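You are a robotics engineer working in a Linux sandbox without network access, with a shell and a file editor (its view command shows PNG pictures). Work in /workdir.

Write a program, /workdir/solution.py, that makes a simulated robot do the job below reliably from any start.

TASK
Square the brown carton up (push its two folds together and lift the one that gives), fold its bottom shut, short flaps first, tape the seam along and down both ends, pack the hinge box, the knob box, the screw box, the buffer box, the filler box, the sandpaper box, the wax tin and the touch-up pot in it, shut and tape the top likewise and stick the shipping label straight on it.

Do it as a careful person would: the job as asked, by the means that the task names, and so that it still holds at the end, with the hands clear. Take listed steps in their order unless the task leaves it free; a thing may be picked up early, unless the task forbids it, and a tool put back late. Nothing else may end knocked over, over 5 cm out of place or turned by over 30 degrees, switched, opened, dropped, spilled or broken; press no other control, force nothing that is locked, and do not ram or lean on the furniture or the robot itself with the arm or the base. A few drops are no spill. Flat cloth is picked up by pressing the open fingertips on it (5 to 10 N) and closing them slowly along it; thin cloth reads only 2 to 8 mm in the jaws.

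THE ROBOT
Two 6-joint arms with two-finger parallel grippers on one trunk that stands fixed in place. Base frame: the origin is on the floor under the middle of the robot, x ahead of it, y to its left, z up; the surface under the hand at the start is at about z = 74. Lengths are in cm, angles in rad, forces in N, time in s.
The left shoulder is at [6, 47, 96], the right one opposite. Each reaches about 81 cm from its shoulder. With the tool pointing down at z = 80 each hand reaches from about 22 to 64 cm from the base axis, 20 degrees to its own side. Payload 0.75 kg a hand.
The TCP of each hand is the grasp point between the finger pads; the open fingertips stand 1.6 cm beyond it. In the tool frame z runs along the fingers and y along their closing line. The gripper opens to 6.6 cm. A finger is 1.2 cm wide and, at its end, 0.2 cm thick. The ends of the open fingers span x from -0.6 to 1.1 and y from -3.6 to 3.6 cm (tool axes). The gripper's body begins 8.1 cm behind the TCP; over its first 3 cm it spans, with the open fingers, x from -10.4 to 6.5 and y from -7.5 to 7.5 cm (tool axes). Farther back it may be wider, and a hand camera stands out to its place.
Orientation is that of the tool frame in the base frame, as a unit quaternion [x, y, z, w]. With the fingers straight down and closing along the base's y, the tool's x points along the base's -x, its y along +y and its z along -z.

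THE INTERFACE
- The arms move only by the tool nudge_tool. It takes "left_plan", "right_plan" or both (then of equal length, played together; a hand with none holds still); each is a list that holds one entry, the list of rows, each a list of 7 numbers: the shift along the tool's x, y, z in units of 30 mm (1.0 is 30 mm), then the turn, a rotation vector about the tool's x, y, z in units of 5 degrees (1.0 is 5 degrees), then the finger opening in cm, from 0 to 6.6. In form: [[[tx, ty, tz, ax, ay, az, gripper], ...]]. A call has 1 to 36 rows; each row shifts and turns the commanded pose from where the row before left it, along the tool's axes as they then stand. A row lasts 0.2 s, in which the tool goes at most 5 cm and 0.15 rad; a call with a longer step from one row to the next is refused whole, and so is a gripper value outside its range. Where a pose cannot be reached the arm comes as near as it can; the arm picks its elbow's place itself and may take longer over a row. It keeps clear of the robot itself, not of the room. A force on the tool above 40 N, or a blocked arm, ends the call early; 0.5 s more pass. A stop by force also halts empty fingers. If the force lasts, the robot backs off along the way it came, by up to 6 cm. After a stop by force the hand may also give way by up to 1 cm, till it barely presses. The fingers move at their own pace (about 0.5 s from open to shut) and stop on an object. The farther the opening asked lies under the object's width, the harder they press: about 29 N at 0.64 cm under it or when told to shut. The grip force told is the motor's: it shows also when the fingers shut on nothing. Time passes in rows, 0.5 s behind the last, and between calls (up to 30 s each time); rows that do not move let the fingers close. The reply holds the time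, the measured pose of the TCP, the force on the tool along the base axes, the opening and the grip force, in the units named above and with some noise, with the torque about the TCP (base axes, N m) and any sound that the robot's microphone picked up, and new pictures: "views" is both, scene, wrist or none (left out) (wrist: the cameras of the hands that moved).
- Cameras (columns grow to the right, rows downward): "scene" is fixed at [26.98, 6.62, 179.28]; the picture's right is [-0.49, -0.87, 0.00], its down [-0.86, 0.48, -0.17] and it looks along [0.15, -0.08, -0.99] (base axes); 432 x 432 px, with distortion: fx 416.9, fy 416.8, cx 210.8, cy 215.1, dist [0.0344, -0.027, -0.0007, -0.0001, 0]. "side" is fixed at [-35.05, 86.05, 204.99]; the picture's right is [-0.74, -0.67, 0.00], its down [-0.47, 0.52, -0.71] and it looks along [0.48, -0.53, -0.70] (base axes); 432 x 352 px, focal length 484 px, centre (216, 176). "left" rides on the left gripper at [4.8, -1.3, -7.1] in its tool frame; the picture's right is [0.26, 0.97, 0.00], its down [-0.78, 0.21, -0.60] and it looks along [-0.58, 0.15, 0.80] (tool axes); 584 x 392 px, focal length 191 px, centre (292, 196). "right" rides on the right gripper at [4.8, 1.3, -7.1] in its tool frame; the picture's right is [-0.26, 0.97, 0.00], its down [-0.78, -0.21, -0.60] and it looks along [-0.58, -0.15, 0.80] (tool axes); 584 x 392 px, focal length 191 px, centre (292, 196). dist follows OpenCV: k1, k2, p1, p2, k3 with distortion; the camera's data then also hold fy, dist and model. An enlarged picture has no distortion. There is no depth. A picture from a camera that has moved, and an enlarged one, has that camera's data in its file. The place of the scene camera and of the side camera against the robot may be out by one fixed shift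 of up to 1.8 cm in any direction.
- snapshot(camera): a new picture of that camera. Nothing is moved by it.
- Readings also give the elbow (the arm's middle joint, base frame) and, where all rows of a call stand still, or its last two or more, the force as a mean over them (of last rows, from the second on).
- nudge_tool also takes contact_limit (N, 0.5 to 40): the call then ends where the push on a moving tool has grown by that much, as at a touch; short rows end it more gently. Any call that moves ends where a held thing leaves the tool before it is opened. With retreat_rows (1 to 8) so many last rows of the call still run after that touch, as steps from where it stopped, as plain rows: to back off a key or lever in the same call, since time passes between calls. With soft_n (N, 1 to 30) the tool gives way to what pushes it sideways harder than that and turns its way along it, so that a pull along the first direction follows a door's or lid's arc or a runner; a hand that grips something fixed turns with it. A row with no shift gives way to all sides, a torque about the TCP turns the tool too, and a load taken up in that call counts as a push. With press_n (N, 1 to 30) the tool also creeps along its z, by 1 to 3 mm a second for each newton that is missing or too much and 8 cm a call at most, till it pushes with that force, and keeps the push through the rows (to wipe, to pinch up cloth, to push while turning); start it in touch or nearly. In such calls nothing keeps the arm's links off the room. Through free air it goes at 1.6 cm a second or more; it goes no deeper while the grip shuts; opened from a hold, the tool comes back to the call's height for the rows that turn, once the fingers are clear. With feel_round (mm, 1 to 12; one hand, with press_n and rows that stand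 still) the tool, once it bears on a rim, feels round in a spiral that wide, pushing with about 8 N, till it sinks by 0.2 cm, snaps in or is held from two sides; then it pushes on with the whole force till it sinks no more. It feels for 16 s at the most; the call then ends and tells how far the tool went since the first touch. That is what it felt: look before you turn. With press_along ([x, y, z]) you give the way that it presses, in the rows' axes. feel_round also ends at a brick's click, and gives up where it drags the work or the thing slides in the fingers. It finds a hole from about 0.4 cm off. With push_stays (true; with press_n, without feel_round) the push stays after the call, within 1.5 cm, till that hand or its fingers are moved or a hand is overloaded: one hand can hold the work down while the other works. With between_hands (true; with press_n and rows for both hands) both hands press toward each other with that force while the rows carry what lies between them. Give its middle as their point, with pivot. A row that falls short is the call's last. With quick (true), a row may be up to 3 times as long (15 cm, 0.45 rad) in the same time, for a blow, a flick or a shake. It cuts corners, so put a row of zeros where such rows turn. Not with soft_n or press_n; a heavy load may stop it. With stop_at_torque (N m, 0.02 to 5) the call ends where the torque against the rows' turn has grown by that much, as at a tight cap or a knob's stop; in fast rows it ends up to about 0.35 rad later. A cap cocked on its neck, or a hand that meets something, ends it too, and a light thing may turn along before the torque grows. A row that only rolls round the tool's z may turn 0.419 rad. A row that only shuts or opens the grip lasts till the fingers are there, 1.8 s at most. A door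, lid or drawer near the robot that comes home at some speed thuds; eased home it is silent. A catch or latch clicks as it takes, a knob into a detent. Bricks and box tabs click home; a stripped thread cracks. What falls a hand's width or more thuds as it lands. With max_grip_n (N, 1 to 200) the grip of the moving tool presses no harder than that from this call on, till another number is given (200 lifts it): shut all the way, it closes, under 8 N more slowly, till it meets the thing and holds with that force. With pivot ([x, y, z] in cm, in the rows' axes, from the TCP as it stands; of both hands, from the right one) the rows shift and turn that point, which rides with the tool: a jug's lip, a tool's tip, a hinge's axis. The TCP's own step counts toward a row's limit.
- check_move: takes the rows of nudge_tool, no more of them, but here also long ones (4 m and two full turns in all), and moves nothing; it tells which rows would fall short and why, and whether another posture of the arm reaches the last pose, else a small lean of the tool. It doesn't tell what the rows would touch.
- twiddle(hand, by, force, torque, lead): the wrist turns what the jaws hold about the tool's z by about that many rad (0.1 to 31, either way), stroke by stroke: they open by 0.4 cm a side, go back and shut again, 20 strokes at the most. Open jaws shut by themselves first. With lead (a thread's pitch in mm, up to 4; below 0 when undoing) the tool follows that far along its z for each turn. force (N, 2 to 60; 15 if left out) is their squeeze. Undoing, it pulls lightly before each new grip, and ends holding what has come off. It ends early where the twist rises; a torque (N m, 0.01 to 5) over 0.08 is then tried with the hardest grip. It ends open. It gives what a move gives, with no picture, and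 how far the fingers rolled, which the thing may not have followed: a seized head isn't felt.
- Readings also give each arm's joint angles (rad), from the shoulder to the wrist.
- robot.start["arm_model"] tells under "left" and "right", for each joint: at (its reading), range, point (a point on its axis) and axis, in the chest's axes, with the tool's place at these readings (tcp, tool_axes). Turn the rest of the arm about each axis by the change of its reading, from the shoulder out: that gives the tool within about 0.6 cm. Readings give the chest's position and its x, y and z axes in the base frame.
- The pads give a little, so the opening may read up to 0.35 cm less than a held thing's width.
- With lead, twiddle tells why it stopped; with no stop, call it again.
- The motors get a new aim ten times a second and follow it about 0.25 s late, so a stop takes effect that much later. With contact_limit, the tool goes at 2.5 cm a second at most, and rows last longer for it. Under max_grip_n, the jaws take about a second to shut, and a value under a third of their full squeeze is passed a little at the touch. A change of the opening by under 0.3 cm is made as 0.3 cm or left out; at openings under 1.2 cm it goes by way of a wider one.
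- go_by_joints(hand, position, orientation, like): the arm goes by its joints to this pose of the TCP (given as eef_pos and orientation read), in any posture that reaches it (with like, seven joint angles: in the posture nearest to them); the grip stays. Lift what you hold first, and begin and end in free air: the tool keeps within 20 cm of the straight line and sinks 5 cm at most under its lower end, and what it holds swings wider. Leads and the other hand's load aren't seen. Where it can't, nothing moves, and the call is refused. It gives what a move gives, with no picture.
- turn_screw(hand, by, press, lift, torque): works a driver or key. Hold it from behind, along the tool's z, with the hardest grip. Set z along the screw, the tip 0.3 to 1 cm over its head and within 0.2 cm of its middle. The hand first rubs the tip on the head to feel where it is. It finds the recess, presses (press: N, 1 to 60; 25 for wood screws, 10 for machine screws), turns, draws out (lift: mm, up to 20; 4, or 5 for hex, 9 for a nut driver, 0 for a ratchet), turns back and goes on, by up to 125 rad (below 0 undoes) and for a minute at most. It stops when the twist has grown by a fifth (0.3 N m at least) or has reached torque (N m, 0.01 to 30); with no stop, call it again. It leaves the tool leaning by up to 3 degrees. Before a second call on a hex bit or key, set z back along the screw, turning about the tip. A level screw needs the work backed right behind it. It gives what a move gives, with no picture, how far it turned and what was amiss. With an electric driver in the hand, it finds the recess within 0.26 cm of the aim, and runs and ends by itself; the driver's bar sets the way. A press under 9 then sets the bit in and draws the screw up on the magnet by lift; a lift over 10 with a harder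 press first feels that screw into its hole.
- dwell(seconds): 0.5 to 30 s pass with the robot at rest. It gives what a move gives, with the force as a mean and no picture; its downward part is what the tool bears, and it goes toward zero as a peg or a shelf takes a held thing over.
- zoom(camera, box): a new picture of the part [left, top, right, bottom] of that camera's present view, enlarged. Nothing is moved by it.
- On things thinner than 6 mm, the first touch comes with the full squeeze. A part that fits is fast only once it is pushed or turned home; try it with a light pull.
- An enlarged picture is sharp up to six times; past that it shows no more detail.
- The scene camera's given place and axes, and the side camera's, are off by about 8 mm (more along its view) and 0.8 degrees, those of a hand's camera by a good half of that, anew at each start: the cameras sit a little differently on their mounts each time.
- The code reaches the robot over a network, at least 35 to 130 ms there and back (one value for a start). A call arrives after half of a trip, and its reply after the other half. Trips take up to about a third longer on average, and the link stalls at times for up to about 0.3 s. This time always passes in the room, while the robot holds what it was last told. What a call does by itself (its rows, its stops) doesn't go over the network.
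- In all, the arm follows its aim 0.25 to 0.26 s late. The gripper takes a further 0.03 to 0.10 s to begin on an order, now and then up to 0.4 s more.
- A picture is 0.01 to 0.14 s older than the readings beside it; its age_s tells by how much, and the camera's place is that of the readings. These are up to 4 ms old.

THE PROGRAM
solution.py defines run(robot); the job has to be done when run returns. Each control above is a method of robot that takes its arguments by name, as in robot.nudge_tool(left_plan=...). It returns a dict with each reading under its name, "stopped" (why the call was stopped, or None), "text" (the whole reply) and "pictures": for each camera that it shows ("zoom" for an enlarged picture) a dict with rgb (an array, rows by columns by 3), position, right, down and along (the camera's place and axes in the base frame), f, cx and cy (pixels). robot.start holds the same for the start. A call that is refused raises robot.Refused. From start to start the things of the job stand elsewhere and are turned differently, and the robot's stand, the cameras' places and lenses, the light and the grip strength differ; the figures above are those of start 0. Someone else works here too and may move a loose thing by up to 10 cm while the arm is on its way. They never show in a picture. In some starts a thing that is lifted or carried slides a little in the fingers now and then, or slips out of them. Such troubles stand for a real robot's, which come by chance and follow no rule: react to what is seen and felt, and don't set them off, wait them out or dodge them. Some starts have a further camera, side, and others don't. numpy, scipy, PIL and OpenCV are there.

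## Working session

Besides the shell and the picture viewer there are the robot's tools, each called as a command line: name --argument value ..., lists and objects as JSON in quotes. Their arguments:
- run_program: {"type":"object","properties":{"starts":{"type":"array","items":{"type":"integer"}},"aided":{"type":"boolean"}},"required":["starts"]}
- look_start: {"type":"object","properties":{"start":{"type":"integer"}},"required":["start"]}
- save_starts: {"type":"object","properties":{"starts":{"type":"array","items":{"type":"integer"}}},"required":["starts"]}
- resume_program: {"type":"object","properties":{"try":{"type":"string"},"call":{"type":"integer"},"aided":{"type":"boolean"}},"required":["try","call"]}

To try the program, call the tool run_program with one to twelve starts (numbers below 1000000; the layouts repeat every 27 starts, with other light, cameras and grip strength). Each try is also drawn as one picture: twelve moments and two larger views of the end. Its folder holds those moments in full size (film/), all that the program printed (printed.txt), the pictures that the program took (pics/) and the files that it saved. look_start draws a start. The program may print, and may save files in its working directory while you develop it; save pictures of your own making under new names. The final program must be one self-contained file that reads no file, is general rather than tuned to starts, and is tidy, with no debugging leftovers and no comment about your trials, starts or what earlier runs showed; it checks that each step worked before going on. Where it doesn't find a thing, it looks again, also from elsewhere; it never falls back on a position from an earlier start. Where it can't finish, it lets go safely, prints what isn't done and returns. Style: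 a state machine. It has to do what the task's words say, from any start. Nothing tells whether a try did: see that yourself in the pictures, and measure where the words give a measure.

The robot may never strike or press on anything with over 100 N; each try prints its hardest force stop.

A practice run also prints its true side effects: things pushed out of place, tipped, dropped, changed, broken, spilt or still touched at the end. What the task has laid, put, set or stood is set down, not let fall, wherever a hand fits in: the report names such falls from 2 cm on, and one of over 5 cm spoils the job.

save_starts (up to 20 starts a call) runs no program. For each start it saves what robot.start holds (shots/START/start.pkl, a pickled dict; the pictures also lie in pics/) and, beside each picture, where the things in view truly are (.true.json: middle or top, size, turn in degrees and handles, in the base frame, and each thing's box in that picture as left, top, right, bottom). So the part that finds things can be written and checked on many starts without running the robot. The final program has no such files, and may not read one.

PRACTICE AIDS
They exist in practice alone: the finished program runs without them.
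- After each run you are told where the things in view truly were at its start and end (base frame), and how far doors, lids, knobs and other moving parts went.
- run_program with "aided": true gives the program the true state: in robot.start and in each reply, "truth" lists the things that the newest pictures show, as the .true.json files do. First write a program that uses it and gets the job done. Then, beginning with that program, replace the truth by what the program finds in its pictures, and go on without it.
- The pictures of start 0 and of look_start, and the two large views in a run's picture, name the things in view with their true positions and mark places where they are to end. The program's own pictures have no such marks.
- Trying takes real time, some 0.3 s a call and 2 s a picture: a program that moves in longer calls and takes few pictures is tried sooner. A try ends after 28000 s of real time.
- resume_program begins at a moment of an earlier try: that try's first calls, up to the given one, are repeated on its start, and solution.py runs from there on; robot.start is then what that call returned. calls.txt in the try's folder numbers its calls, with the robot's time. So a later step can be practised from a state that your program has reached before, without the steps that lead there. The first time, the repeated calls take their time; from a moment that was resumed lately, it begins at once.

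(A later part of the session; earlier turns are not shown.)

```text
truly, parts that move: brown carton back wall turns from 90 (shut) to 0 (open) degrees: 178 at the start, 45 to 178 on the way, 90.7 at the end; brown carton front bottom flap turns from 90 (shut) to 0 (open) degrees: 0 at the start, -1.5 to 90.7 on the way, 90 at the end; brown carton left wall turns from 90 (shut) to 0 (open) degrees: 2 at the start, 2 to 93.8 on the way, 89.3 at the end; brown carton left bottom flap turns from 90 (shut) to 0 (open) degrees: 0 at the start, 0 to 172 on the way, 89.7 at the end; brown carton back bottom flap turns from 90 (shut) to 0 (open) degrees: 0 at the start, -2.5 to 90.7 on the way, 90.2 at the end; brown carton back top flap turns from 90 (shut) to 0 (open) degrees: 0 at the start, 0 to 90.2 on the way, 89.8 at the end; brown carton left top flap turns from 90 (shut) to 0 (open) degrees: 0 at the start, 0 to 143.9 on the way, 90 at the end; brown carton front top flap turns from 90 (shut) to 0 (open) degrees: 0 at the start, 0 to 90.3 on the way, 90.3 at the end
0 s: survey
20 s: clear
134 s: clear
134 s: open_up
183 s: assess
192 s: stand
223 s: fold_short
261 s: fold_long
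293 s: fetch_gun
315 s: tape
420 s: return_gun
441 s: check_seam
453 s: turn_over
512 s: pack
554 s: pack
582 s: pack
613 s: pack
658 s: pack
690 s: pack
730 s: pack
770 s: pack
808 s: pack
818 s: fold_short
868 s: fold_long
903 s: fetch_gun
927 s: tape
1028 s: return_gun
1050 s: check_seam
1062 s: take_label
1082 s: lay_label
1103 s: press_label
1132 s: finish
The carton is packed, sealed and labelled.

start 1006: the program ran to its end; ended at 1057 s after 603 calls; force stops 12, the hardest at 40 N; side effects: none; picture: runs/100_start1006/film.png
truly, at the start (base frame, cm): brown carton middle [42.2, 0.3, 74.2], turned -74.0 degrees; hinge box middle [41.8, 24.3, 75.8], turned -117.0 degrees; brown carton inside top [38.0, -0.9, 82.8], turned -74.0 degrees; knob box middle [33.5, 30.2, 76.0], turned -86.0 degrees; screw box middle [66.4, 22.1, 75.4], turned -13.0 degrees; buffer box middle [65.8, 11.8, 75.1], turned 99.0 degrees; filler box middle [61.5, 36.7, 75.1], turned -67.0 degrees; sandpaper box middle [33.3, 37.8, 75.2], turned 0.0 degrees; wax tin middle [55.0, 18.7, 75.3], turned 57.0 degrees; touch-up pot middle [53.1, 27.0, 76.0], turned 51.0 degrees; shipping label middle [72.2, -22.4, 81.5], turned -75.0 degrees; end rail middle [44.0, 47.5, 84.3], turned -90.0 degrees; middle rail middle [50.5, 47.5, 84.3], turned -90.0 degrees; end rail middle [57.0, 47.5, 84.3], turned -90.0 degrees; brown carton front bottom flap middle [33.2, -2.3, 74.2], turned to 0.0 degrees (shut 90.0, open 0.0); brown carton left bottom flap middle [32.6, 1.2, 74.9], turned to 0.0 degrees (shut 90.0, open 0.0)
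truly, at the end (base frame, cm): brown carton middle [34.4, -18.3, 87.6], turned -40.0 degrees; hinge box middle [41.8, 24.3, 75.8], turned -117.0 degrees; brown carton inside top [39.9, -11.7, 92.1], turned -40.0 degrees; knob box middle [33.5, 30.2, 76.0], turned -86.0 degrees; screw box middle [66.4, 22.1, 75.4], turned -13.0 degrees; buffer box middle [65.8, 11.8, 75.1], turned 99.0 degrees; filler box middle [61.5, 36.7, 75.1], turned -67.0 degrees; sandpaper box middle [33.3, 37.8, 75.2], turned 0.0 degrees; wax tin middle [55.0, 18.7, 75.3], turned 57.0 degrees; touch-up pot middle [53.1, 27.0, 76.0], turned 51.0 degrees; shipping label middle [72.2, -22.4, 81.5], turned -75.0 degrees; brown carton front bottom flap middle [37.2, -15.0, 92.7], turned to 89.7 degrees (shut 90.0, open 0.0); brown carton right bottom flap middle [46.5, -16.9, 91.3], turned to 104.3 degrees (shut 90.0, open 0.0); brown carton left bottom flap middle [33.9, -6.9, 91.3], turned to 104.1 degrees (shut 90.0, open 0.0); brown carton back bottom flap middle [43.2, -8.7, 92.7], turned to 90.5 degrees (shut 90.0, open 0.0); brown carton right wall middle [49.6, -19.6, 87.6], turned to 87.7 degrees (shut 90.0, open 0.0)
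truly, parts that move: brown carton front bottom flap turns from 90 (shut) to 0 (open) degrees: 0 at the start, -1.3 to 90.1 on the way, 89.7 at the end; brown carton left bottom flap turns from 90 (shut) to 0 (open) degrees: 0 at the start, 0 to 172 on the way, 104.1 at the end; brown carton back bottom flap turns from 90 (shut) to 0 (open) degrees: 0 at the start, -2.5 to 90.6 on the way, 90.5 at the end; brown carton right bottom flap turns from 90 (shut) to 0 (open) degrees: -0 at the start, -0 to 172 on the way, 104.3 at the end; brown carton left wall turns from 90 (shut) to 0 (open) degrees: 2 at the start, 2 to 92 on the way, 87.7 at the end; brown carton back wall turns from 90 (shut) to 0 (open) degrees: 178 at the start, 45 to 178 on the way, 92.3 at the end; brown carton right wall turns from 90 (shut) to 0 (open) degrees: 2 at the start, 2 to 135 on the way, 87.7 at the end; brown carton left top flap turns from 90 (shut) to 0 (open) degrees: 0 at the start, 0 to 0 on the way, -0 at the end
0 s: survey
20 s: clear
38 s: clear
38 s: open_up
88 s: assess
97 s: square
142 s: assess
152 s: stand
184 s: fold_short
223 s: fold_long
255 s: fetch_gun
274 s: tape
tape: stopped in row 3 (right hand): the force on the tool passed its limit at 40 N (the readings are from after the stop); the commanded pose is now the measured one
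292 s: recover
321 s: assess
331 s: fetch_gun
349 s: tape
tape: stopped in row 4 (right hand): the force on the tool passed its limit at 40 N (the readings are from after the stop); the commanded pose is now the measured one
430 s: recover
462 s: assess
472 s: fetch_gun
491 s: tape
tape: the tape does not stick
563 s: recover
589 s: assess
600 s: fetch_gun
617 s: tape
tape: stopped in row 6 (right hand): the force on the tool passed its limit at 40 N (the readings are from after the stop); the commanded pose is now the measured one
638 s: recover
665 s: assess
677 s: fetch_gun
694 s: tape
tape: the tape does not stick to the end wall
731 s: recover
recover: stopped in row 21 (right hand): the arm was blocked; the commanded pose is now the measured one
748 s: recover
769 s: assess
781 s: fetch_gun
799 s: tape
tape: stopped in row 3 (right hand): the force on the tool passed its limit at 40 N (the readings are from after the stop); the commanded pose is now the measured one
815 s: recover
843 s: assess
855 s: fetch_gun
871 s: tape
tape: stopped in row 3 (right hand): the force on the tool passed its limit at 40 N (the readings are from after the stop); the commanded pose is now the measured one
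886 s: recover
915 s: assess
927 s: fetch_gun
947 s: tape
tape: left hand out of reach, approached as far as the arm can: row 2 (row 2: the arm is stretched; short by 0.9 cm and 0.017 rad)
1008 s: recover
1037 s: assess
1048 s: give_up
Not done: taping the bottom, turning the carton over, packing, shutting the top, taping the top, labelling

start 1008: the program ran to its end; ended at 1046 s after 562 calls; force stops 0; side effects: none; picture: runs/100_start1008/film.png
truly, at the start (base frame, cm): brown carton middle [41.1, -4.1, 74.2], turned -85.0 degrees; hinge box middle [60.8, 7.6, 75.8], turned -72.0 degrees; brown carton inside top [36.6, -4.5, 82.8], turned -85.0 degrees; knob box middle [29.3, 10.0, 76.0], turned 34.0 degrees; screw box middle [62.0, -5.6, 75.4], turned 67.0 degrees; buffer box middle [34.7, 19.7, 75.1], turned 12.0 degrees; filler box middle [31.5, 29.0, 75.1], turned -56.0 degrees; sandpaper box middle [42.8, 31.7, 75.2], turned 105.0 degrees; wax tin middle [58.5, 25.1, 75.3], turned -159.0 degrees; touch-up pot middle [45.4, 18.6, 76.0], turned -157.0 degrees; shipping label middle [70.3, -30.8, 81.5], turned -91.0 degrees; brown carton back wall middle [42.5, -21.0, 75.2], turned to 178.0 degrees (shut 90.0, open 0.0); brown carton back bottom flap middle [33.1, -21.8, 75.2], turned to 0.0 degrees (shut 90.0, open 0.0); brown carton back top flap middle [51.8, -20.3, 75.2], turned to 0.0 degrees (shut 90.0, open 0.0); brown carton front bottom flap middle [31.7, -4.9, 74.2], turned to 0.0 degrees (shut 90.0, open 0.0); brown carton left wall middle [40.8, -0.6, 74.9], turned to 2.0 degrees (shut 90.0, open 0.0)
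truly, at the end (base frame, cm): brown carton middle [42.2, -1.5, 79.2], turned -36.0 degrees; hinge box middle [39.5, -5.3, 76.3], turned -41.0 degrees; brown carton inside top [37.1, -8.6, 74.8], turned -36.0 degrees; knob box middle [34.7, -11.3, 76.3], turned -39.0 degrees; buffer box middle [32.4, -0.6, 75.8], turned -38.0 degrees; filler box middle [29.1, -6.6, 75.8], turned 141.0 degrees; sandpaper box middle [46.7, -9.5, 76.0], turned -40.0 degrees; wax tin middle [42.6, -16.1, 76.0], turned 100.0 degrees; touch-up pot middle [39.2, -5.8, 80.1], turned 171.0 degrees; shipping label middle [39.8, -5.0, 84.5], turned 49.0 degrees; end rail middle [39.0, 42.5, 84.3], turned -90.0 degrees; middle rail middle [45.5, 42.5, 84.3], turned -90.0 degrees; brown carton back top flap middle [34.8, -12.2, 84.3], turned to 89.7 degrees (shut 90.0, open 0.0); pin hinge middle [30.5, 39.7, 76.0], turned -90.0 degrees; brown carton back wall middle [32.2, -15.7, 79.2], turned to 90.7 degrees (shut 90.0, open 0.0); brown carton right top flap middle [43.6, -13.2, 83.9], turned to 90.0 degrees (shut 90.0, open 0.0)
truly, parts that move: brown carton back wall turns from 90 (shut) to 0 (open) degrees: 178 at the start, 45 to 178 on the way, 90.7 at the end; brown carton back bottom flap turns from 90 (shut) to 0 (open) degrees: 0 at the start, -2.5 to 90.7 on the way, 90.2 at the end; brown carton back top flap turns from 90 (shut) to 0 (open) degrees: 0 at the start, 0 to 90.3 on the way, 89.7 at the end; brown carton front bottom flap turns from 90 (shut) to 0 (open) degrees: 0 at the start, -1.4 to 90.4 on the way, 90 at the end; brown carton left wall turns from 90 (shut) to 0 (open) degrees: 2 at the start, 2 to 91 on the way, 89.3 at the end; brown carton left bottom flap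 turns from 90 (shut) to 0 (open) degrees: 0 at the start, 0 to 172 on the way, 89.8 at the end; brown carton front top flap turns from 90 (shut) to 0 (open) degrees: 0 at the start, -0.1 to 90.3 on the way, 90.3 at the end; brown carton left top flap turns from 90 (shut) to 0 (open) degrees: 0 at the start, 0 to 143.9 on the way, 90 at the end
0 s: survey
20 s: clear
58 s: clear
clear: the fingers missed the buffer box
71 s: recover
81 s: clear
86 s: open_up
134 s: assess
143 s: stand
175 s: fold_short
216 s: fold_long
251 s: fetch_gun
274 s: tape
373 s: return_gun
396 s: check_seam
410 s: turn_over
468 s: pack
507 s: pack
534 s: pack
560 s: pack
597 s: pack
622 s: pack
656 s: pack
685 s: pack
710 s: pack
718 s: fold_short
770 s: fold_long
806 s: fetch_gun
827 s: tape
928 s: return_gun
949 s: check_seam
963 s: take_label
984 s: lay_label
1008 s: press_label
1038 s: finish
The carton is packed, sealed and labelled.

start 1009: the program ran to its end; ended at 1108 s after 599 calls; force stops 0; side effects: none; picture: runs/100_start1009/film.png
truly, at the start (base frame, cm): brown carton middle [41.0, -8.5, 74.2], turned -90.0 degrees; hinge box middle [29.5, 26.0, 75.8], turned -100.0 degrees; brown carton inside top [36.5, -8.5, 82.8], turned -90.0 degrees; knob box middle [52.4, 16.8, 76.0], turned 166.0 degrees; screw box middle [64.5, 10.2, 75.4], turned 28.0 degrees; buffer box middle [41.7, 11.1, 75.1], turned 179.0 degrees; filler box middle [58.2, -5.4, 75.1], turned -78.0 degrees; sandpaper box middle [49.1, 25.8, 75.2], turned 78.0 degrees; wax tin middle [60.9, -14.8, 75.3], turned 74.0 degrees; touch-up pot middle [61.9, 24.5, 76.0], turned -57.0 degrees; shipping label middle [65.5, -33.0, 81.5], turned -90.0 degrees; end rail middle [39.0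, 37.5, 84.3], turned -90.0 degrees; middle rail middle [45.5, 37.5, 84.3], turned -90.0 degrees; end rail middle [52.0, 37.5, 84.3], turned -90.0 degrees; brown carton back bottom flap middle [31.6, -25.5, 75.2], turned to 0.0 degrees (shut 90.0, open 0.0); brown carton front bottom flap middle [31.6, -8.5, 74.2], turned to 0.0 degrees (shut 90.0, open 0.0)
truly, at the end (base frame, cm): brown carton middle [41.1, -1.5, 79.2], turned -34.0 degrees; hinge box middle [38.2, -5.9, 76.1], turned 146.0 degrees; brown carton inside top [36.2, -8.6, 74.8], turned -34.0 degrees; knob box middle [34.0, -12.2, 76.3], turned 145.0 degrees; screw box middle [33.5, -11.8, 79.7], turned 145.0 degrees; buffer box middle [44.9, -10.7, 75.8], turned 148.0 degrees; filler box middle [40.4, -15.7, 75.8], turned 144.0 degrees; sandpaper box middle [31.4, -1.8, 76.0], turned 134.0 degrees; wax tin middle [26.3, -7.3, 76.0], turned -157.0 degrees; touch-up pot middle [38.3, -5.6, 79.9], turned -96.0 degrees; shipping label middle [38.7, -5.8, 84.6], turned -123.0 degrees; end rail middle [39.0, 37.5, 84.3], turned -90.0 degrees; middle rail middle [45.5, 37.5, 84.3], turned -90.0 degrees; brown carton back top flap middle [33.9, -12.3, 84.3], turned to 90.0 degrees (shut 90.0, open 0.0); pin hinge middle [30.5, 34.7, 76.0], turned -90.0 degrees; pin hinge middle [30.5, 42.3, 76.0], turned -90.0 degrees
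truly, parts that move: brown carton back bottom flap turns from 90 (shut) to 0 (open) degrees: 0 at the start, -2.6 to 90.8 on the way, 90.3 at the end; brown carton front bottom flap turns from 90 (shut) to 0 (open) degrees: 0 at the start, -1.4 to 90.1 on the way, 90 at the end; brown carton left bottom flap turns from 90 (shut) to 0 (open) degrees: 0 at the start, 0 to 172 on the way, 89.7 at the end; brown carton left wall turns from 90 (shut) to 0 (open) degrees: 2 at the start, 2 to 93.7 on the way, 89.4 at the end; brown carton right top flap turns from 90 (shut) to 0 (open) degrees: -0 at the start, -0 to 144 on the way, 90 at the end; brown carton back top flap turns from 90 (shut) to 0 (open) degrees: 0 at the start, 0 to 90.3 on the way, 90 at the end; brown carton front top flap turns from 90 (shut) to 0 (open) degrees: 0 at the start, 0 to 90.3 on the way, 90.3 at the end; brown carton left top flap turns from 90 (shut) to 0 (open) degrees: 0 at the start, 0 to 139.6 on the way, 90 at the end
0 s: survey
20 s: clear
84 s: clear
84 s: open_up
136 s: assess
145 s: stand
179 s: fold_short
218 s: fold_long
253 s: fetch_gun
275 s: tape
379 s: return_gun
400 s: check_seam
412 s: turn_over
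470 s: pack
482 s: pack
526 s: pack
570 s: pack
598 s: pack
626 s: pack
650 s: pack
697 s: pack
724 s: pack
748 s: pack
771 s: pack
780 s: fold_short
832 s: fold_long
868 s: fetch_gun
890 s: tape
997 s: return_gun
1019 s: check_seam
1031 s: take_label
1050 s: lay_label
1071 s: press_label
1101 s: finish
The carton is packed, sealed and labelled.

start 1011: the program ran to its end; ended at 1081 s after 588 calls; force stops 0; side effects: none; picture: runs/100_start1011/film.png
truly, at the start (base frame, cm): brown carton middle [33.9, -6.2, 74.2], turned -82.0 degrees; hinge box middle [31.7, 16.4, 75.8], turned -75.0 degrees; brown carton inside top [29.5, -6.8, 82.8], turned -82.0 degrees; knob box middle [31.9, 25.6, 76.0], turned -84.0 degrees; screw box middle [41.5, 20.3, 75.4], turned 63.0 degrees; buffer box middle [40.6, 29.5, 75.1], turned 153.0 degrees; filler box middle [41.5, 10.9, 75.1], turned -157.0 degrees; sandpaper box middle [57.2, 29.8, 75.2], turned 65.0 degrees; wax tin middle [55.4, 16.6, 75.3], turned 117.0 degrees; touch-up pot middle [61.4, -3.3, 76.0], turned 166.0 degrees; shipping label middle [68.3, -25.2, 81.5], turned -109.0 degrees; brown carton left bottom flap middle [24.6, -3.9, 74.9], turned to 0.0 degrees (shut 90.0, open 0.0); brown carton front bottom flap middle [24.6, -7.5, 74.2], turned to 0.0 degrees (shut 90.0, open 0.0); brown carton left wall middle [33.5, -2.7, 74.9], turned to 2.0 degrees (shut 90.0, open 0.0); end rail middle [39.0, 42.5, 84.3], turned -90.0 degrees; brown carton back bottom flap middle [26.9, -24.3, 75.2], turned to 0.0 degrees (shut 90.0, open 0.0)
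truly, at the end (base frame, cm): brown carton middle [41.1, -1.3, 79.2], turned -36.0 degrees; hinge box middle [38.2, -5.5, 76.1], turned -35.0 degrees; brown carton inside top [36.0, -8.3, 74.8], turned -36.0 degrees; knob box middle [33.7, -11.7, 76.3], turned 145.0 degrees; screw box middle [34.2, -11.8, 79.7], turned -37.0 degrees; buffer box middle [31.1, -1.1, 75.8], turned 143.0 degrees; filler box middle [27.6, -7.3, 75.8], turned 141.0 degrees; sandpaper box middle [44.9, -10.0, 76.0], turned -38.0 degrees; wax tin middle [41.4, -16.5, 76.0], turned 37.0 degrees; touch-up pot middle [38.5, -5.0, 79.9], turned 92.0 degrees; shipping label middle [38.6, -5.6, 84.5], turned -125.0 degrees; end rail middle [39.0, 42.5, 84.3], turned -90.0 degrees; middle rail middle [45.5, 42.5, 84.3], turned -90.0 degrees; brown carton back top flap middle [33.6, -12.0, 84.3], turned to 89.7 degrees (shut 90.0, open 0.0); pin hinge middle [30.5, 39.7, 76.0], turned -90.0 degrees; brown carton back wall middle [31.0, -15.5, 79.2], turned to 90.7 degrees (shut 90.0, open 0.0)
truly, parts that move: brown carton left bottom flap turns from 90 (shut) to 0 (open) degrees: 0 at the start, 0 to 172 on the way, 89.7 at the end; brown carton front bottom flap turns from 90 (shut) to 0 (open) degrees: 0 at the start, -1.4 to 90.4 on the way, 90 at the end; brown carton left wall turns from 90 (shut) to 0 (open) degrees: 2 at the start, 2 to 91.7 on the way, 89.3 at the end; brown carton back bottom flap turns from 90 (shut) to 0 (open) degrees: 0 at the start, -2.5 to 90.6 on the way, 90.3 at the end; brown carton back wall turns from 90 (shut) to 0 (open) degrees: 178 at the start, 45 to 178 on the way, 90.7 at the end; brown carton right top flap turns from 90 (shut) to 0 (open) degrees: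 -0 at the start, -0 to 139.7 on the way, 90 at the end; brown carton back top flap turns from 90 (shut) to 0 (open) degrees: 0 at the start, 0 to 90.3 on the way, 89.7 at the end; brown carton front top flap turns from 90 (shut) to 0 (open) degrees: 0 at the start, 0 to 90.3 on the way, 90.3 at the end
0 s: survey
20 s: clear
clear: stopped in row 4 (left hand): the held thing left the tool; the commanded pose is now the measured one
68 s: recover
84 s: clear
134 s: clear
134 s: open_up
181 s: assess
189 s: stand
219 s: fold_short
256 s: fold_long
291 s: fetch_gun
312 s: tape
410 s: return_gun
432 s: check_seam
446 s: turn_over
501 s: pack
539 s: pack
570 s: pack
596 s: pack
627 s: pack
653 s: pack
676 s: pack
715 s: pack
746 s: pack
757 s: fold_short
811 s: fold_long
846 s: fetch_gun
866 s: tape
967 s: return_gun
988 s: check_seam
1002 s: take_label
1024 s: lay_label
1044 s: press_label
1074 s: finish
The carton is packed, sealed and labelled.

start 1016: the program ran to its end; ended at 1136 s after 611 calls; force stops 0; side effects: none; picture: runs/100_start1016/film.png
truly, at the start (base frame, cm): brown carton middle [38.6, -13.6, 74.2], turned -91.0 degrees; hinge box middle [41.4, 4.9, 75.8], turned 141.0 degrees; brown carton inside top [34.2, -13.5, 82.8], turned -91.0 degrees; knob box middle [34.0, 19.9, 76.0], turned 112.0 degrees; screw box middle [59.9, 10.5, 75.4], turned 141.0 degrees; buffer box middle [63.6, -7.8, 75.1], turned -90.0 degrees; filler box middle [58.9, -24.7, 75.1], turned -16.0 degrees; sandpaper box middle [42.6, 22.3, 75.2], turned 98.0 degrees; wax tin middle [51.0, 4.1, 75.3], turned -122.0 degrees; touch-up pot middle [32.3, 5.6, 76.0], turned -158.0 degrees; shipping label middle [75.3, -38.0, 81.5], turned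 -70.0 degrees; brown carton left wall middle [38.7, -10.1, 74.9], turned to 2.0 degrees (shut 90.0, open 0.0); brown carton front bottom flap middle [29.2, -13.4, 74.2], turned to 0.0 degrees (shut 90.0, open 0.0); brown carton back wall middle [38.2, -30.6, 75.2], turned to 178.0 degrees (shut 90.0, open 0.0); brown carton left bottom flap middle [29.7, -9.9, 74.9], turned to 0.0 degrees (shut 90.0, open 0.0); brown carton front top flap middle [48.0, -13.9, 74.2], turned to 0.0 degrees (shut 90.0, open 0.0)
truly, at the end (base frame, cm): brown carton middle [41.0, -1.2, 79.2], turned -31.0 degrees; hinge box middle [38.6, -5.3, 76.1], turned 151.0 degrees; brown carton inside top [36.6, -8.6, 74.8], turned -31.0 degrees; knob box middle [34.2, -11.3, 76.3], turned -30.0 degrees; screw box middle [41.8, -15.8, 76.1], turned 152.0 degrees; buffer box middle [33.9, -10.9, 79.4], turned -33.0 degrees; filler box middle [27.6, -7.6, 75.8], turned 147.0 degrees; sandpaper box middle [45.4, -9.2, 76.0], turned -34.0 degrees; wax tin middle [30.7, -1.7, 76.0], turned 86.0 degrees; touch-up pot middle [38.5, -4.7, 79.9], turned 114.0 degrees; shipping label middle [38.4, -4.0, 84.5], turned 58.0 degrees; end rail middle [39.0, 32.5, 84.3], turned -90.0 degrees; middle rail middle [45.5, 32.5, 84.3], turned -90.0 degrees; brown carton back top flap middle [34.4, -12.4, 84.3], turned to 90.0 degrees (shut 90.0, open 0.0); pin hinge middle [30.5, 29.7, 76.0], turned -90.0 degrees; pin hinge middle [30.5, 37.3, 76.0], turned -90.0 degrees
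truly, parts that move: brown carton left wall turns from 90 (shut) to 0 (open) degrees: 2 at the start, 2 to 94.8 on the way, 90 at the end; brown carton front bottom flap turns from 90 (shut) to 0 (open) degrees: 0 at the start, -1.4 to 90.6 on the way, 90 at the end; brown carton back wall turns from 90 (shut) to 0 (open) degrees: 178 at the start, 45 to 178 on the way, 90 at the end; brown carton left bottom flap turns from 90 (shut) to 0 (open) degrees: 0 at the start, -1.1 to 172 on the way, 89.8 at the end; brown carton front top flap turns from 90 (shut) to 0 (open) degrees: 0 at the start, 0 to 90.3 on the way, 90.3 at the end; brown carton right wall turns from 90 (shut) to 0 (open) degrees: 2 at the start, 2 to 135 on the way, 90 at the end; brown carton back top flap turns from 90 (shut) to 0 (open) degrees: 0 at the start, 0 to 90.3 on the way, 90 at the end; brown carton left top flap turns from 90 (shut) to 0 (open) degrees: 0 at the start, 0 to 139.6 on the way, 90 at the end
0 s: survey
20 s: clear
102 s: clear
102 s: open_up
152 s: assess
162 s: stand
193 s: fold_short
231 s: fold_long
266 s: fetch_gun
290 s: tape
390 s: return_gun
412 s: check_seam
424 s: turn_over
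482 s: pack
532 s: pack
548 s: pack
580 s: pack
623 s: pack
659 s: pack
685 s: pack
720 s: pack
748 s: pack
779 s: pack
801 s: pack
812 s: fold_short
864 s: fold_long
899 s: fetch_gun
922 s: tape
1026 s: return_gun
1045 s: check_seam
1057 s: take_label
1076 s: lay_label
1099 s: press_label
1129 s: finish
The carton is packed, sealed and labelled.

start 1020: the program ran to its end; ended at 1284 s after 743 calls; force stops 0; side effects: none; picture: runs/100_start1020/film.png
truly, at the start (base frame, cm): brown carton middle [41.0, -8.5, 74.2], turned -90.0 degrees; hinge box middle [32.5, 10.2, 75.8], turned -20.0 degrees; brown carton inside top [36.5, -8.5, 82.8], turned -90.0 degrees; knob box middle [32.7, 18.0, 76.0], turned -180.0 degrees; screw box middle [64.3, 13.1, 75.4], turned 2.0 degrees; buffer box middle [38.2, 25.1, 75.1], turned 165.0 degrees; filler box middle [59.7, 3.6, 75.1], turned 169.0 degrees; sandpaper box middle [51.8, 21.1, 75.2], turned -95.0 degrees; wax tin middle [63.8, -9.7, 75.3], turned 73.0 degrees; touch-up pot middle [64.2, 27.2, 76.0], turned 144.0 degrees; shipping label middle [65.5, -33.0, 81.5], turned -90.0 degrees; brown carton left bottom flap middle [32.0, -5.0, 74.9], turned to 0.0 degrees (shut 90.0, open 0.0); brown carton front bottom flap middle [31.6, -8.5, 74.2], turned to 0.0 degrees (shut 90.0, open 0.0); end rail middle [39.0, 37.5, 84.3], turned -90.0 degrees; middle rail middle [45.5, 37.5, 84.3], turned -90.0 degrees; brown carton left wall middle [41.0, -5.0, 74.9], turned to 2.0 degrees (shut 90.0, open 0.0)
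truly, at the end (base frame, cm): brown carton middle [41.5, -1.5, 79.2], turned -34.0 degrees; hinge box middle [39.1, -5.3, 76.3], turned -30.0 degrees; brown carton inside top [36.7, -8.7, 74.8], turned -34.0 degrees; knob box middle [34.7, -11.8, 76.3], turned -34.0 degrees; screw box middle [35.1, -11.8, 79.7], turned -27.0 degrees; buffer box middle [31.5, -1.5, 75.8], turned 155.0 degrees; filler box middle [45.3, -9.5, 75.8], turned 146.0 degrees; sandpaper box middle [27.9, -7.7, 76.0], turned 150.0 degrees; wax tin middle [41.6, -16.0, 76.0], turned -7.0 degrees; touch-up pot middle [38.6, -5.9, 80.1], turned 113.0 degrees; shipping label middle [38.8, -6.0, 84.5], turned -121.0 degrees; end rail middle [39.0, 37.5, 84.3], turned -90.0 degrees; middle rail middle [45.5, 37.5, 84.3], turned -90.0 degrees; brown carton back top flap middle [34.4, -12.5, 84.3], turned to 89.8 degrees (shut 90.0, open 0.0); pin hinge middle [30.5, 34.7, 76.0], turned -90.0 degrees; end rail middle [52.0, 37.5, 84.3], turned -90.0 degrees
truly, parts that move: brown carton left bottom flap turns from 90 (shut) to 0 (open) degrees: 0 at the start, 0 to 172 on the way, 89.7 at the end; brown carton front bottom flap turns from 90 (shut) to 0 (open) degrees: 0 at the start, -1.4 to 90.6 on the way, 90 at the end; brown carton left wall turns from 90 (shut) to 0 (open) degrees: 2 at the start, 2 to 94.3 on the way, 89.4 at the end; brown carton back bottom flap turns from 90 (shut) to 0 (open) degrees: 0 at the start, -2.5 to 90.6 on the way, 90.2 at the end; brown carton back wall turns from 90 (shut) to 0 (open) degrees: 178 at the start, 45 to 178 on the way, 90.6 at the end; brown carton right top flap turns from 90 (shut) to 0 (open) degrees: -0 at the start, -0 to 139.5 on the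 way, 90 at the end; brown carton back top flap turns from 90 (shut) to 0 (open) degrees: 0 at the start, -0.7 to 90.3 on the way, 89.8 at the end; brown carton front top flap turns from 90 (shut) to 0 (open) degrees: 0 at the start, 0 to 90.3 on the way, 90.3 at the end
0 s: survey
20 s: clear
96 s: clear
96 s: open_up
146 s: assess
155 s: stand
187 s: fold_short
226 s: fold_long
261 s: fetch_gun
283 s: tape
413 s: return_gun
434 s: check_seam
446 s: fetch_gun
464 s: tape
571 s: return_gun
593 s: check_seam
605 s: turn_over
664 s: pack
701 s: pack
737 s: pack
765 s: pack
826 s: pack
856 s: pack
890 s: pack
916 s: pack
945 s: pack
954 s: fold_short
1006 s: fold_long
1042 s: fetch_gun
1066 s: tape
1168 s: return_gun
1190 s: check_seam
1202 s: take_label
1222 s: lay_label
1245 s: press_label
1277 s: finish
The carton is packed, sealed and labelled.
```

```bash
cd /workdir; ls runs/100_start1006 runs/100_start1015; ls runs/100_start1006/pics | wc -l; grep -n "def \|^class " src/e_job.py
```

```text
runs/100_start1006:
calls.txt
film
film.png
pics
printed.txt
solution.py

runs/100_start1015:
calls.txt
film
film.png
pics
printed.txt
solution.py
376
8:class Worker:
11:    def __init__(self, robot):
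19:    def obstacles(self, *without):
27:    def go(self, **options):
32:    def push(self, speed=1.0, **options):
35:    def approach(self, **goals):
44:    def jaws(self, **openings):
48:    def travel(self, hand, pose, grip=None, posture=0):
65:    def park(self, *hands):
70:    def draw_back(self, hand):
74:        def room(pose):
85:    def snap(self, hand):
88:    def see(self, *hands):
97:    def look_at(self, hand, target, eyes):
108:    def search(self, thing, views, near=None):
115:    def follow(self, thing, views):
123:    def locate(self, thing, views=()):
143:    def view_carton(self, hands, leans):
152:    def measure_carton(self, *guesses, hands=tuple(SIDE), loose=(12, 12, 12, 12)):
165:    def holds(self, hand, least, most):
168:    def bears_down(self, hand, cm=0.55):
173:class Taping:
177:    def __init__(self, worker):
184:    def tool(self, point, lean):
187:    def lead(self, *way, speed=1.4):
191:    def watch(self):
199:    def roller(self, gun):
203:    def correct(self, point, share):
207:    def press(self, stretch, cm):
229:    def firm_up(self, stretch):
237:    def seek(self, stretch, cm):
250:    def depth(self):
254:    def lay(self, stretch, halfway=None):
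274:    def climb(self):
282:    def tear_off(self):
296:class Job(Worker):
299:    def __init__(self, robot):
305:    def step(self, name):
308:    def tick(self, name):
311:    def untick(self, name):
314:    def survey(self):
337:    def choose_workplace(self):
344:    def clear(self):
361:    def make_room(self, *more):
369:    def set_aside(self, items, *busy):
383:    def drag(self, items):
402:    def hover(self, item, hand, pose, grip):
419:    def pick(self, item, hand, pitch, yaw, lean):
436:    def lower(self, hand, release):
441:    def let_go(self, item, hand, spare):
447:    def put_down(self, item, hand, release, place):
457:    def meet_folds(self, plan):
462:    def feel_bench(self, poses):
474:    def open_up(self):
492:    def gives(self, plan, heights):
514:    def square(self):
526:    def bend(self, plan, angle):
549:    def likely_cartons(self):
561:    def assess(self):
584:    def next_fold(self):
593:    def stand(self):
613:    def fold_short(self):
637:    def fold_long(self):
651:    def fetch_gun(self):
673:    def tape(self):
687:        def make_way():
704:    def return_gun(self):
720:    def check_seam(self):
729:    def turn_over(self):
735:        def carry(*steps, **options):
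769:    def squeeze(self):
773:    def vacancies(self):
786:    def pack(self):
811:    def stow(self, item, pick, place, style):
826:    def check_stowed(self, item, hand):
834:    def take_label(self):
859:    def shove(self, hand, way, there):
870:    def lay_label(self):
875:        def tool(*step):
897:    def press_label(self):
917:    def find_laid_label(self):
927:    def finish(self):
931:    def holder(self):
943:    def unhand(self):
959:    def recover(self):
972:    def give_up(self):
983:def run(robot):
```

View /workdir/runs/100_start1006/film.png

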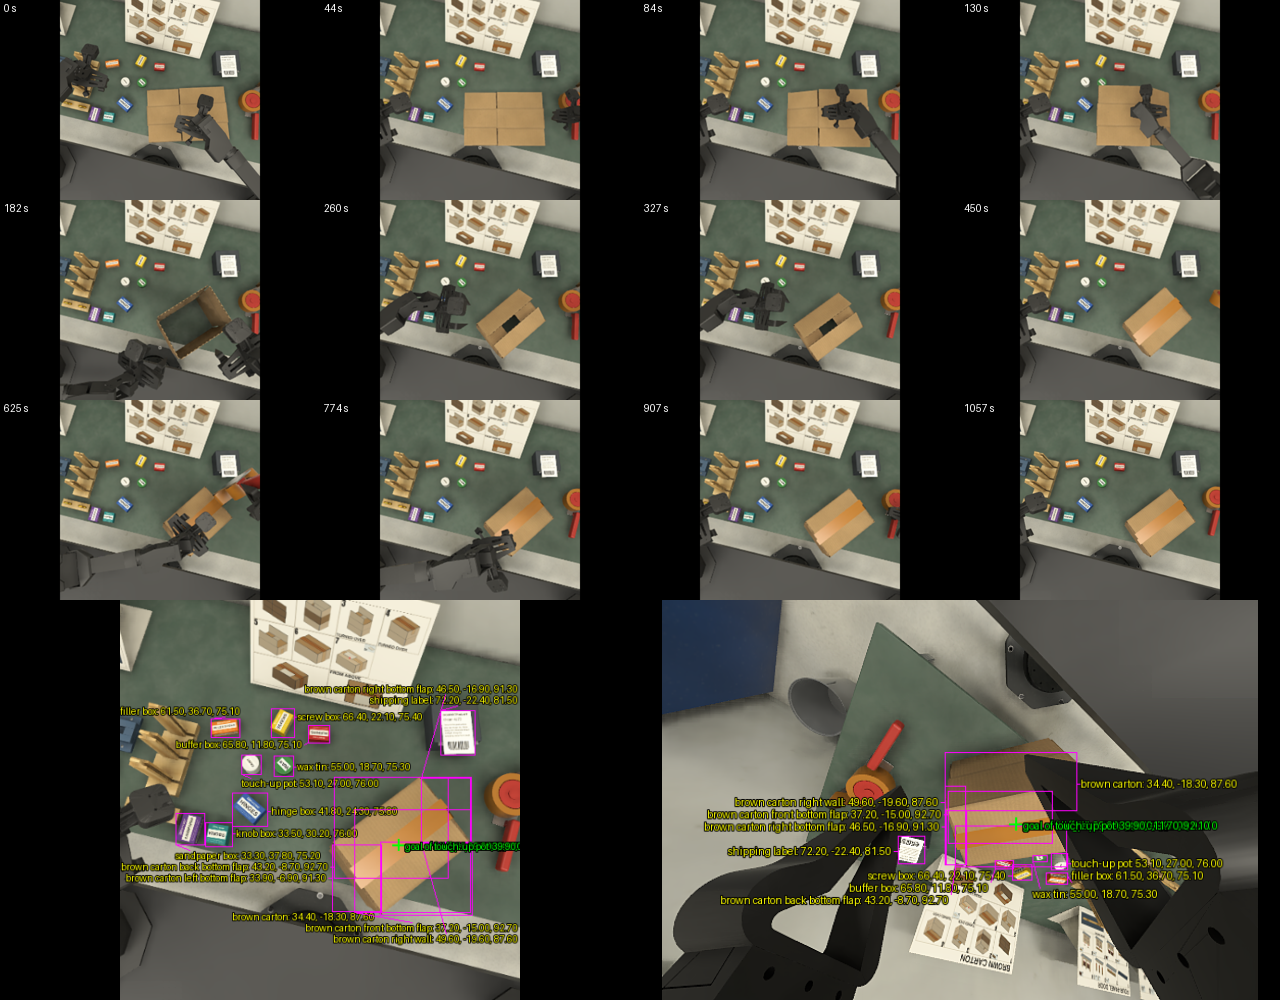

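```bash
cd /workdir; sed -n 160,296p src/e_job.py; sed -n 645,770p src/e_job.py; sed -n 927,1010p src/e_job.py
```

```text
        if match < 0.58:
            raise Trouble("the carton does not look as it should")
        self.carton = found
        return views

    def holds(self, hand, least, most):
        return least < self.arms[hand].opening < most

    def bears_down(self, hand, cm=0.55):
        """Whether something holds the hand so far over its goal."""
        return (self.arms[hand].pose.p - self.arms[hand].goal.p)[2] > cm


class Taping:
    """Leads the gun's roller over the carton and presses the tape on centimetre by centimetre. It leaves the roll
    audibly, a length of 2 cm at a time, and only where the roller presses on the seam."""

    def __init__(self, worker):
        self.worker, self.top, self.heard, self.arm = worker, worker.carton.top, worker.motion.heard, worker.arms[RIGHT]
        self.seat, self.hanging, self.skew = np.zeros(4), GUN_HANGING, 0
        self.aside, self.deeper, self.trim = 0.0, 0.0, 0.4 * EZ
        self.lengths, self.silent, self.misses, self.broken, self.down = 0, 2, 0, False, 0.0
        self.heard.clear()

    def tool(self, point, lean):
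        return gun_at(self.top, point + self.aside * EX + self.trim, lean, self.skew) @ self.hanging

    def lead(self, *way, speed=1.4):
        """Moves the roller through steps of point and lean."""
        self.worker.push(right=[self.tool(vec(*point), lean) for point, lean in way], speed=speed, spin=5)

    def watch(self):
        """Follows the gun as it swings in the fingers; tells whether the camera shows it there."""
        seat, match = fit_held_gun(self.worker.snap(RIGHT), self.seat)
        if match > 0.4:
            self.seat, self.hanging = seat, self.hanging.toward(held_gun(*seat[:3]).inv(), 0.8)
            self.arm.load = self.hanging.inv() @ GUN
        return match > 0.4

    def roller(self, gun):
        """Where the roller is in the carton's top frame, given the gun in the tool's frame."""
        return self.top.inv() @ self.arm.pose @ gun @ ROLLER

    def correct(self, point, share):
        """Trims the commands by this share of what the roller is off the point."""
        self.trim = np.clip(self.trim + share * (point + self.aside * EX - self.roller(self.hanging.inv())), -2.2, 2.2)

    def press(self, stretch, cm):
        """Presses the roller on so far along the stretch; tells whether a length came off the roll."""
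        part = cm / np.linalg.norm(stretch.last - stretch.first)
        point = stretch.first + (stretch.last - stretch.first) * part
        lean = np.interp(part, np.linspace(0, 1, len(stretch.leans)), stretch.leans)
        eased, pressed = point + 0.3 * stretch.normal, point - stretch.normal * stretch.depth * (1 + self.deeper)
        for _ in range(3):
            self.lead((eased, lean), (eased, lean), (pressed, lean), speed=1.5)
            if not cm or self.firm_up(stretch) < 0.45 or self.heard["rip"]:
                break
        self.correct(point, 0.5 * (stretch.normal == 0))
        self.watch()
        if self.heard["snap"]:
            self.broken |= self.lengths > 1 and self.down < 1.3
            self.lengths *= self.lengths > 1
        if self.heard["rip"] and stretch is FAR_END:
            self.down = max(self.down, self.depth())
        self.lengths += bool(self.heard["rip"])
        self.silent = 0 if self.heard["rip"] else self.silent + 1
        self.heard.clear()
        return self.silent == 0

    def firm_up(self, stretch):
        """Trims the commands so that the roller presses as hard as it should; returns what give the hand lacked."""
        if stretch.give is None:
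            return 0
        lack = stretch.give + 0.8 * self.deeper - (self.arm.pose.p - self.arm.goal.p) @ self.top.R @ stretch.normal
        self.trim = np.clip(self.trim - 0.7 * np.clip(lack, -0.5, 1) * stretch.normal, -1.6, 2.2)
        return lack

    def seek(self, stretch, cm):
        """Presses harder and to both sides till the tape sticks."""
        aside, deeper = self.aside, self.deeper
        for shift, more in stretch.retries:
            self.aside, self.deeper = aside + shift, max(deeper, more)
            if self.press(stretch, cm):
                self.misses = 0
                return True
        self.aside, self.deeper, self.silent, self.misses = aside, deeper, 0, self.misses + 1
        if self.misses > 2 and stretch is not FAR_END:
            raise Trouble("the tape does not stick")
        return False

    def depth(self):
        """How far under the carton's top the roller is."""
        return -self.roller(held_gun(*self.seat))[2]

    def lay(self, stretch, halfway=None):
        """Tapes the stretch, going back where a length is overdue; returns how many lengths it has laid there."""
        length, cm, before = round(np.linalg.norm(stretch.last - stretch.first)), 0, self.lengths
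        self.aside, self.deeper = self.aside / 2, 0
        self.lead((stretch.first + 1.2 * stretch.normal, stretch.leans[0]))
        self.correct(stretch.first + 1.2 * stretch.normal, 0.7)
        while cm <= length:
            if halfway and cm > 9:
                halfway = halfway()
            if not self.press(stretch, cm) and self.silent > 2:
                back = max(cm - 1, 0)
                cm = back if self.seek(stretch, back) else cm
            if stretch is FAR_END and cm and (self.down > 3.2 or self.depth() > 4.7):
                break
            cm += 1
        else:
            if self.lengths < stretch.lengths and self.silent:
                self.seek(stretch, length + 0.4)
        return self.lengths - before

    def climb(self):
        """Lifts the roller over the near edge, and higher if the edge holds it back."""
        for rise in (0, 3):
            self.lead(((0, -14.8 - rise / 2, rise - 0.5), -18), ((0, -14.5 - rise / 3, rise + 3.3), -10),
                      (SEAM.first + (1.2 + rise) * EZ, SEAM.leans[0]))
            if self.arm.torque @ self.top.R[:, 0] > -0.3:
                return

    def tear_off(self):
        """Tips the blade onto the tape till it parts."""
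        for lean in (50, 43, 36, 29, 22):
            self.lead(((0.5, 12.4, -2.8), lean), speed=0.8)
            if self.heard["snap"]:
                return


# ---------------------------------------------------------------- the job

STEPS = ("squaring the carton", "shutting the bottom", "taping the bottom", "turning the carton over",
         "packing", "shutting the top", "taping the top", "labelling")


class Job(Worker):
        self.robot.dwell(seconds=10)
        self.push(**{hand: [*(long_pusher(top, hand, angle) for angle in (75, 60, 45)),
                            long_pusher(top, hand, 40, 1, shift=(0, -7 * SIDE[hand], 5))] for hand in SIDE}, speed=2)
        self.measure_carton(self.carton.folded(88, 88, 50, 50), loose=(0, 0, 12, 12))
        return self.next_fold()

    def fetch_gun(self):
        """Takes the tape gun by its handle, lightly at first, so that it swings till it hangs against the hand."""
        arm, planned = self.arms[RIGHT], self.gun.pose
        grip = plan_gun_grip(planned, self.gun_home, self.obstacles(self.gun))
        self.travel(RIGHT, planned @ grip + 13 * EZ, 5)
        self.locate(self.gun, self.see(RIGHT))
        if max(self.gun.pose.gap(planned)[0] - 2, self.gun.pose.gap(planned)[1] - 8) > 0:
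            return "fetch_gun"
        grasp = self.gun.pose @ grip
        self.travel(RIGHT, grasp + 6 * EZ, 5)
        self.motion.settle(RIGHT)
        self.go(right=grasp, speed=1.2)
        self.motion.jaws(rows=7, right=0, max_grip_n=14)
        if not self.holds(RIGHT, 1.6, 3):
            raise Trouble("the fingers missed the tape gun")
        self.on_bench.remove(self.gun)
        self.taken = self.gun, RIGHT, self.gun_home @ grip
        arm.load = GUN_HANGING.inv() @ GUN
        self.push(right=[grasp + self.gun.pose.R @ vec(-4, 0, up) for up in (12, 18)], speed=1.2)
        self.motion.jaws(rows=4, right=0, max_grip_n=200)
        return "tape"

    def tape(self):
        """Rolls the tape up one end wall, along the seam and down the other, and tears it off on the blade."""
        top, left, gun = self.carton.top, self.arms[LEFT], Taping(self)
        self.travel(RIGHT, gun.tool(vec(0, -9, 9), 5))
        if not gun.watch() or abs(gun.seat[2]) > 11:
            return "return_gun"
        self.travel(LEFT, seam_holder(top, 10), OPEN)
        self.push(left=seam_holder(top, -1.8))
        self.travel(RIGHT, gun.tool(vec(0, -16.5, 0), -20))
        if not gun.lay(NEAR_END):
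            gun.lead(((0, -16.5, 0), -20))
            raise Trouble("the tape does not stick to the end wall")
        gun.climb()

        def make_way():
            self.go(left=[left.goal + 5 * EZ, left.goal + top.R @ vec(3.5, 2, 7), long_pusher(top, LEFT, 90, 3, 3)])
            self.push(left=long_pusher(top, LEFT, 90, -2.8, 3))

        gun.lay(SEAM, make_way)
        gun.skew = plan_skew(top, gun.hanging)
        gun.lead(((0.2, 11.5, 2.8), 22), ((0.4, 14.8, 2.5), 50))
        gun.lay(FAR_END)
        self.passes[self.carton.stance] += 1
        if gun.down > 1.3 and not gun.broken and gun.lengths >= FAR_END.lengths - self.passes[self.carton.stance]:
            self.tick("taping the {}")
        self.carton = self.carton.folded(90, 90, 90, 90)
        gun.tear_off()
        gun.lead(((0, 16, -3.5), 25), ((0, 16, 4), 20))
        self.push(left=[left.goal + 5 * EZ, left.goal + vec(-3, 16, 14)], right=[gun.tool(vec(0, 8, 6), 10)], speed=3)
        return "return_gun"

    def return_gun(self):
        """Lays the gun back; it turns level again as it comes down."""
        self.park(LEFT)
        grasp = self.taken[2]
        self.travel(RIGHT, grasp + 17 * EZ)
        stopped = self.motion.move(right=[grasp + 11.5 * EZ, grasp], speed=1, free=False)
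        if stopped and self.arms[RIGHT].pose.p[2] > grasp.p[2] + 4:
            raise Trouble(stopped)
        self.arms[RIGHT].load = self.taken = None
        self.jaws(right=5)
        self.gun.pose = self.gun_home
        self.on_bench.append(self.gun)
        self.push(right=grasp + 13 * EZ, speed=2.5)
        self.locate(self.gun, self.see(RIGHT))
        return "check_seam"

    def check_seam(self):
        self.measure_carton(self.carton.folded(90, 90, 88, 88), self.carton.folded(90, 90, 50, 50), loose=(0, 0, 12, 12))
        if min(self.carton.flaps[2:]) < 62:
            self.untick("taping the {}")
        if self.step("taping the {}") in self.undone:
            return self.next_fold()
        self.carton = self.carton.folded(90, 90, 90, 90)
        return "turn_over" if self.carton.stance == BOTTOM_UP else "take_label"

    def turn_over(self):
        """Squeezes the carton between both hands, turns it upright and sets it down for packing."""
        self.make_room()
        left, right = self.arms.values()
        bottom, goal, middle, out = self.carton.top @ Pose(R=ry(180)), self.packing, Pose((0, 0, 6.5)), -0.9

        def carry(*steps, **options):
            nonlocal out
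            way = [squeezers(pose, out, *style) for pose, *style in steps]
            self.push(**{hand: [poses[hand] for poses in way] for hand in SIDE}, **options)
            strain = np.linalg.norm(left.tip - right.tip) - np.linalg.norm(left.goal.ahead(TIP).p - right.goal.ahead(TIP).p)
            out += np.clip((self.squeeze() - 18) / 60 + (strain - 2.1) / 4, -0.4, 0.4)

        for hand, pose in squeezers(bottom, 2.2, 1).items():
            self.travel(hand, pose + 8 * EZ, 5)
        self.approach(**squeezers(bottom, 1.4, 1))
        self.motion.settle(LEFT, RIGHT)
        for _ in range(2):
            carry((bottom, 1), speed=0.8)
        lifted = bottom @ middle + 1.8 * EZ
        swung = Pose((*goal.p[:2], lifted.p[2]), goal.R @ ry(180))
        high = Pose((*goal.p[:2], TABLE + 20), swung.R)
        carry((lifted @ middle.inv(), 1))
        for parts in np.linspace(0.1, 1, 10).reshape(2, -1):
            carry(*[(lifted.toward(swung, part) @ middle.inv(), 1 - part) for part in parts], speed=1.5, spin=5)
        carry((high @ middle.inv(),), speed=1.5)
        self.carton = Carton(UPRIGHT, *goal.p[:2], heading(goal.R[:, 0]))
        for angles in np.arange(10, 181, 10).reshape(2, -1):
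            carry(*[(high @ Pose(R=ry(angle)) @ middle.inv(),) for angle in angles], speed=3)
        carry((goal + 6.5 * EZ,), speed=1.5)
        for parts in np.linspace(1 / 6, 1, 6).reshape(2, -1):
            carry(*[(goal + (6.5 - 4.5 * part) * EZ, 0, part) for part in parts], speed=1.5, spin=4)
        sag = (left.pose.p - left.goal.p + right.pose.p - right.goal.p) / 2
        carry((goal + (0.3 * EZ - sag), 0, 1), speed=0.8)
        self.push(**squeezers(goal, 1.8, 0, 1), speed=0.8)
        self.go(**squeezers(goal + 12 * EZ, 7, 0, 1))
        self.measure_carton(self.carton)
        self.tick("turning the carton over")
        return "pack"

    def squeeze(self):
        left, right = self.arms.values()
    def finish(self):
        self.park(RIGHT, LEFT)
        return "done"

    def holder(self):
        """The hand that holds something, if any; notes a thing that has slipped out as lost."""
        if self.taken:
            thing, hand, _ = self.taken
            if self.holds(hand, 1.2, OPEN):
                return hand
            thing.pose = on_table(*self.arms[hand].tip[:2], thing.yaw)
            self.arms[hand].load = self.taken = None
            self.on_bench.append(thing)
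            self.lost.append(thing)
        return None

    def unhand(self):
        """Lays back what a hand still holds and takes both hands clear."""
        holder = self.holder()
        free = [hand for hand in SIDE if hand != holder]
        self.jaws(**{hand: np.clip(round(self.arms[hand].opening + 1.2, 1), 3, OPEN) for hand in free}, max_grip_n=200)
        for hand in SIDE:
            self.draw_back(hand)
        self.park(*free)
        if self.holder():
            thing, holder, grasp = self.taken
            if thing is self.gun:
                self.return_gun()
            else:
                self.put_down(thing, holder, grasp, thing.pose)
        self.park(*SIDE)

    def recover(self):
        """After trouble: frees the hands and finds out anew where things are."""
        if self.clutter is None:
            return "survey"
        self.unhand()
        while self.lost:
            self.locate(self.lost[0])
            self.lost.pop(0)
        if self.carton is not None:
            return "assess"
        self.locate(self.blank)
        return "clear"

    def give_up(self):
        """Lets go safely."""
        if self.clutter is not None:
            self.unhand()
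        return "done"


MOST_VISITS = {"survey": 2, "clear": 12, "pack": 40, "assess": 16, "recover": 14, "give_up": 3}
MOST_SECONDS = 1600


def run(robot):
    job, state, visits = Job(robot), "survey", Counter()
    while state != "done":
        visits[state] += 1
        clock = job.motion.reply["clock"]
        if visits[state] > MOST_VISITS.get(state, 8) or state == "recover" and clock > MOST_SECONDS:
            state = "done" if state == "give_up" else "give_up"
            continue
        print(f"{clock:.0f} s: {state}")
        try:
            state = getattr(job, state)()
        except (Trouble, robot.Refused) as trouble:
            print(f"{state}: {trouble}")
            state = state if state == "give_up" else "recover"
    print("Not done: " + ", ".join(job.undone) if job.undone else "The carton is packed, sealed and labelled.")
```

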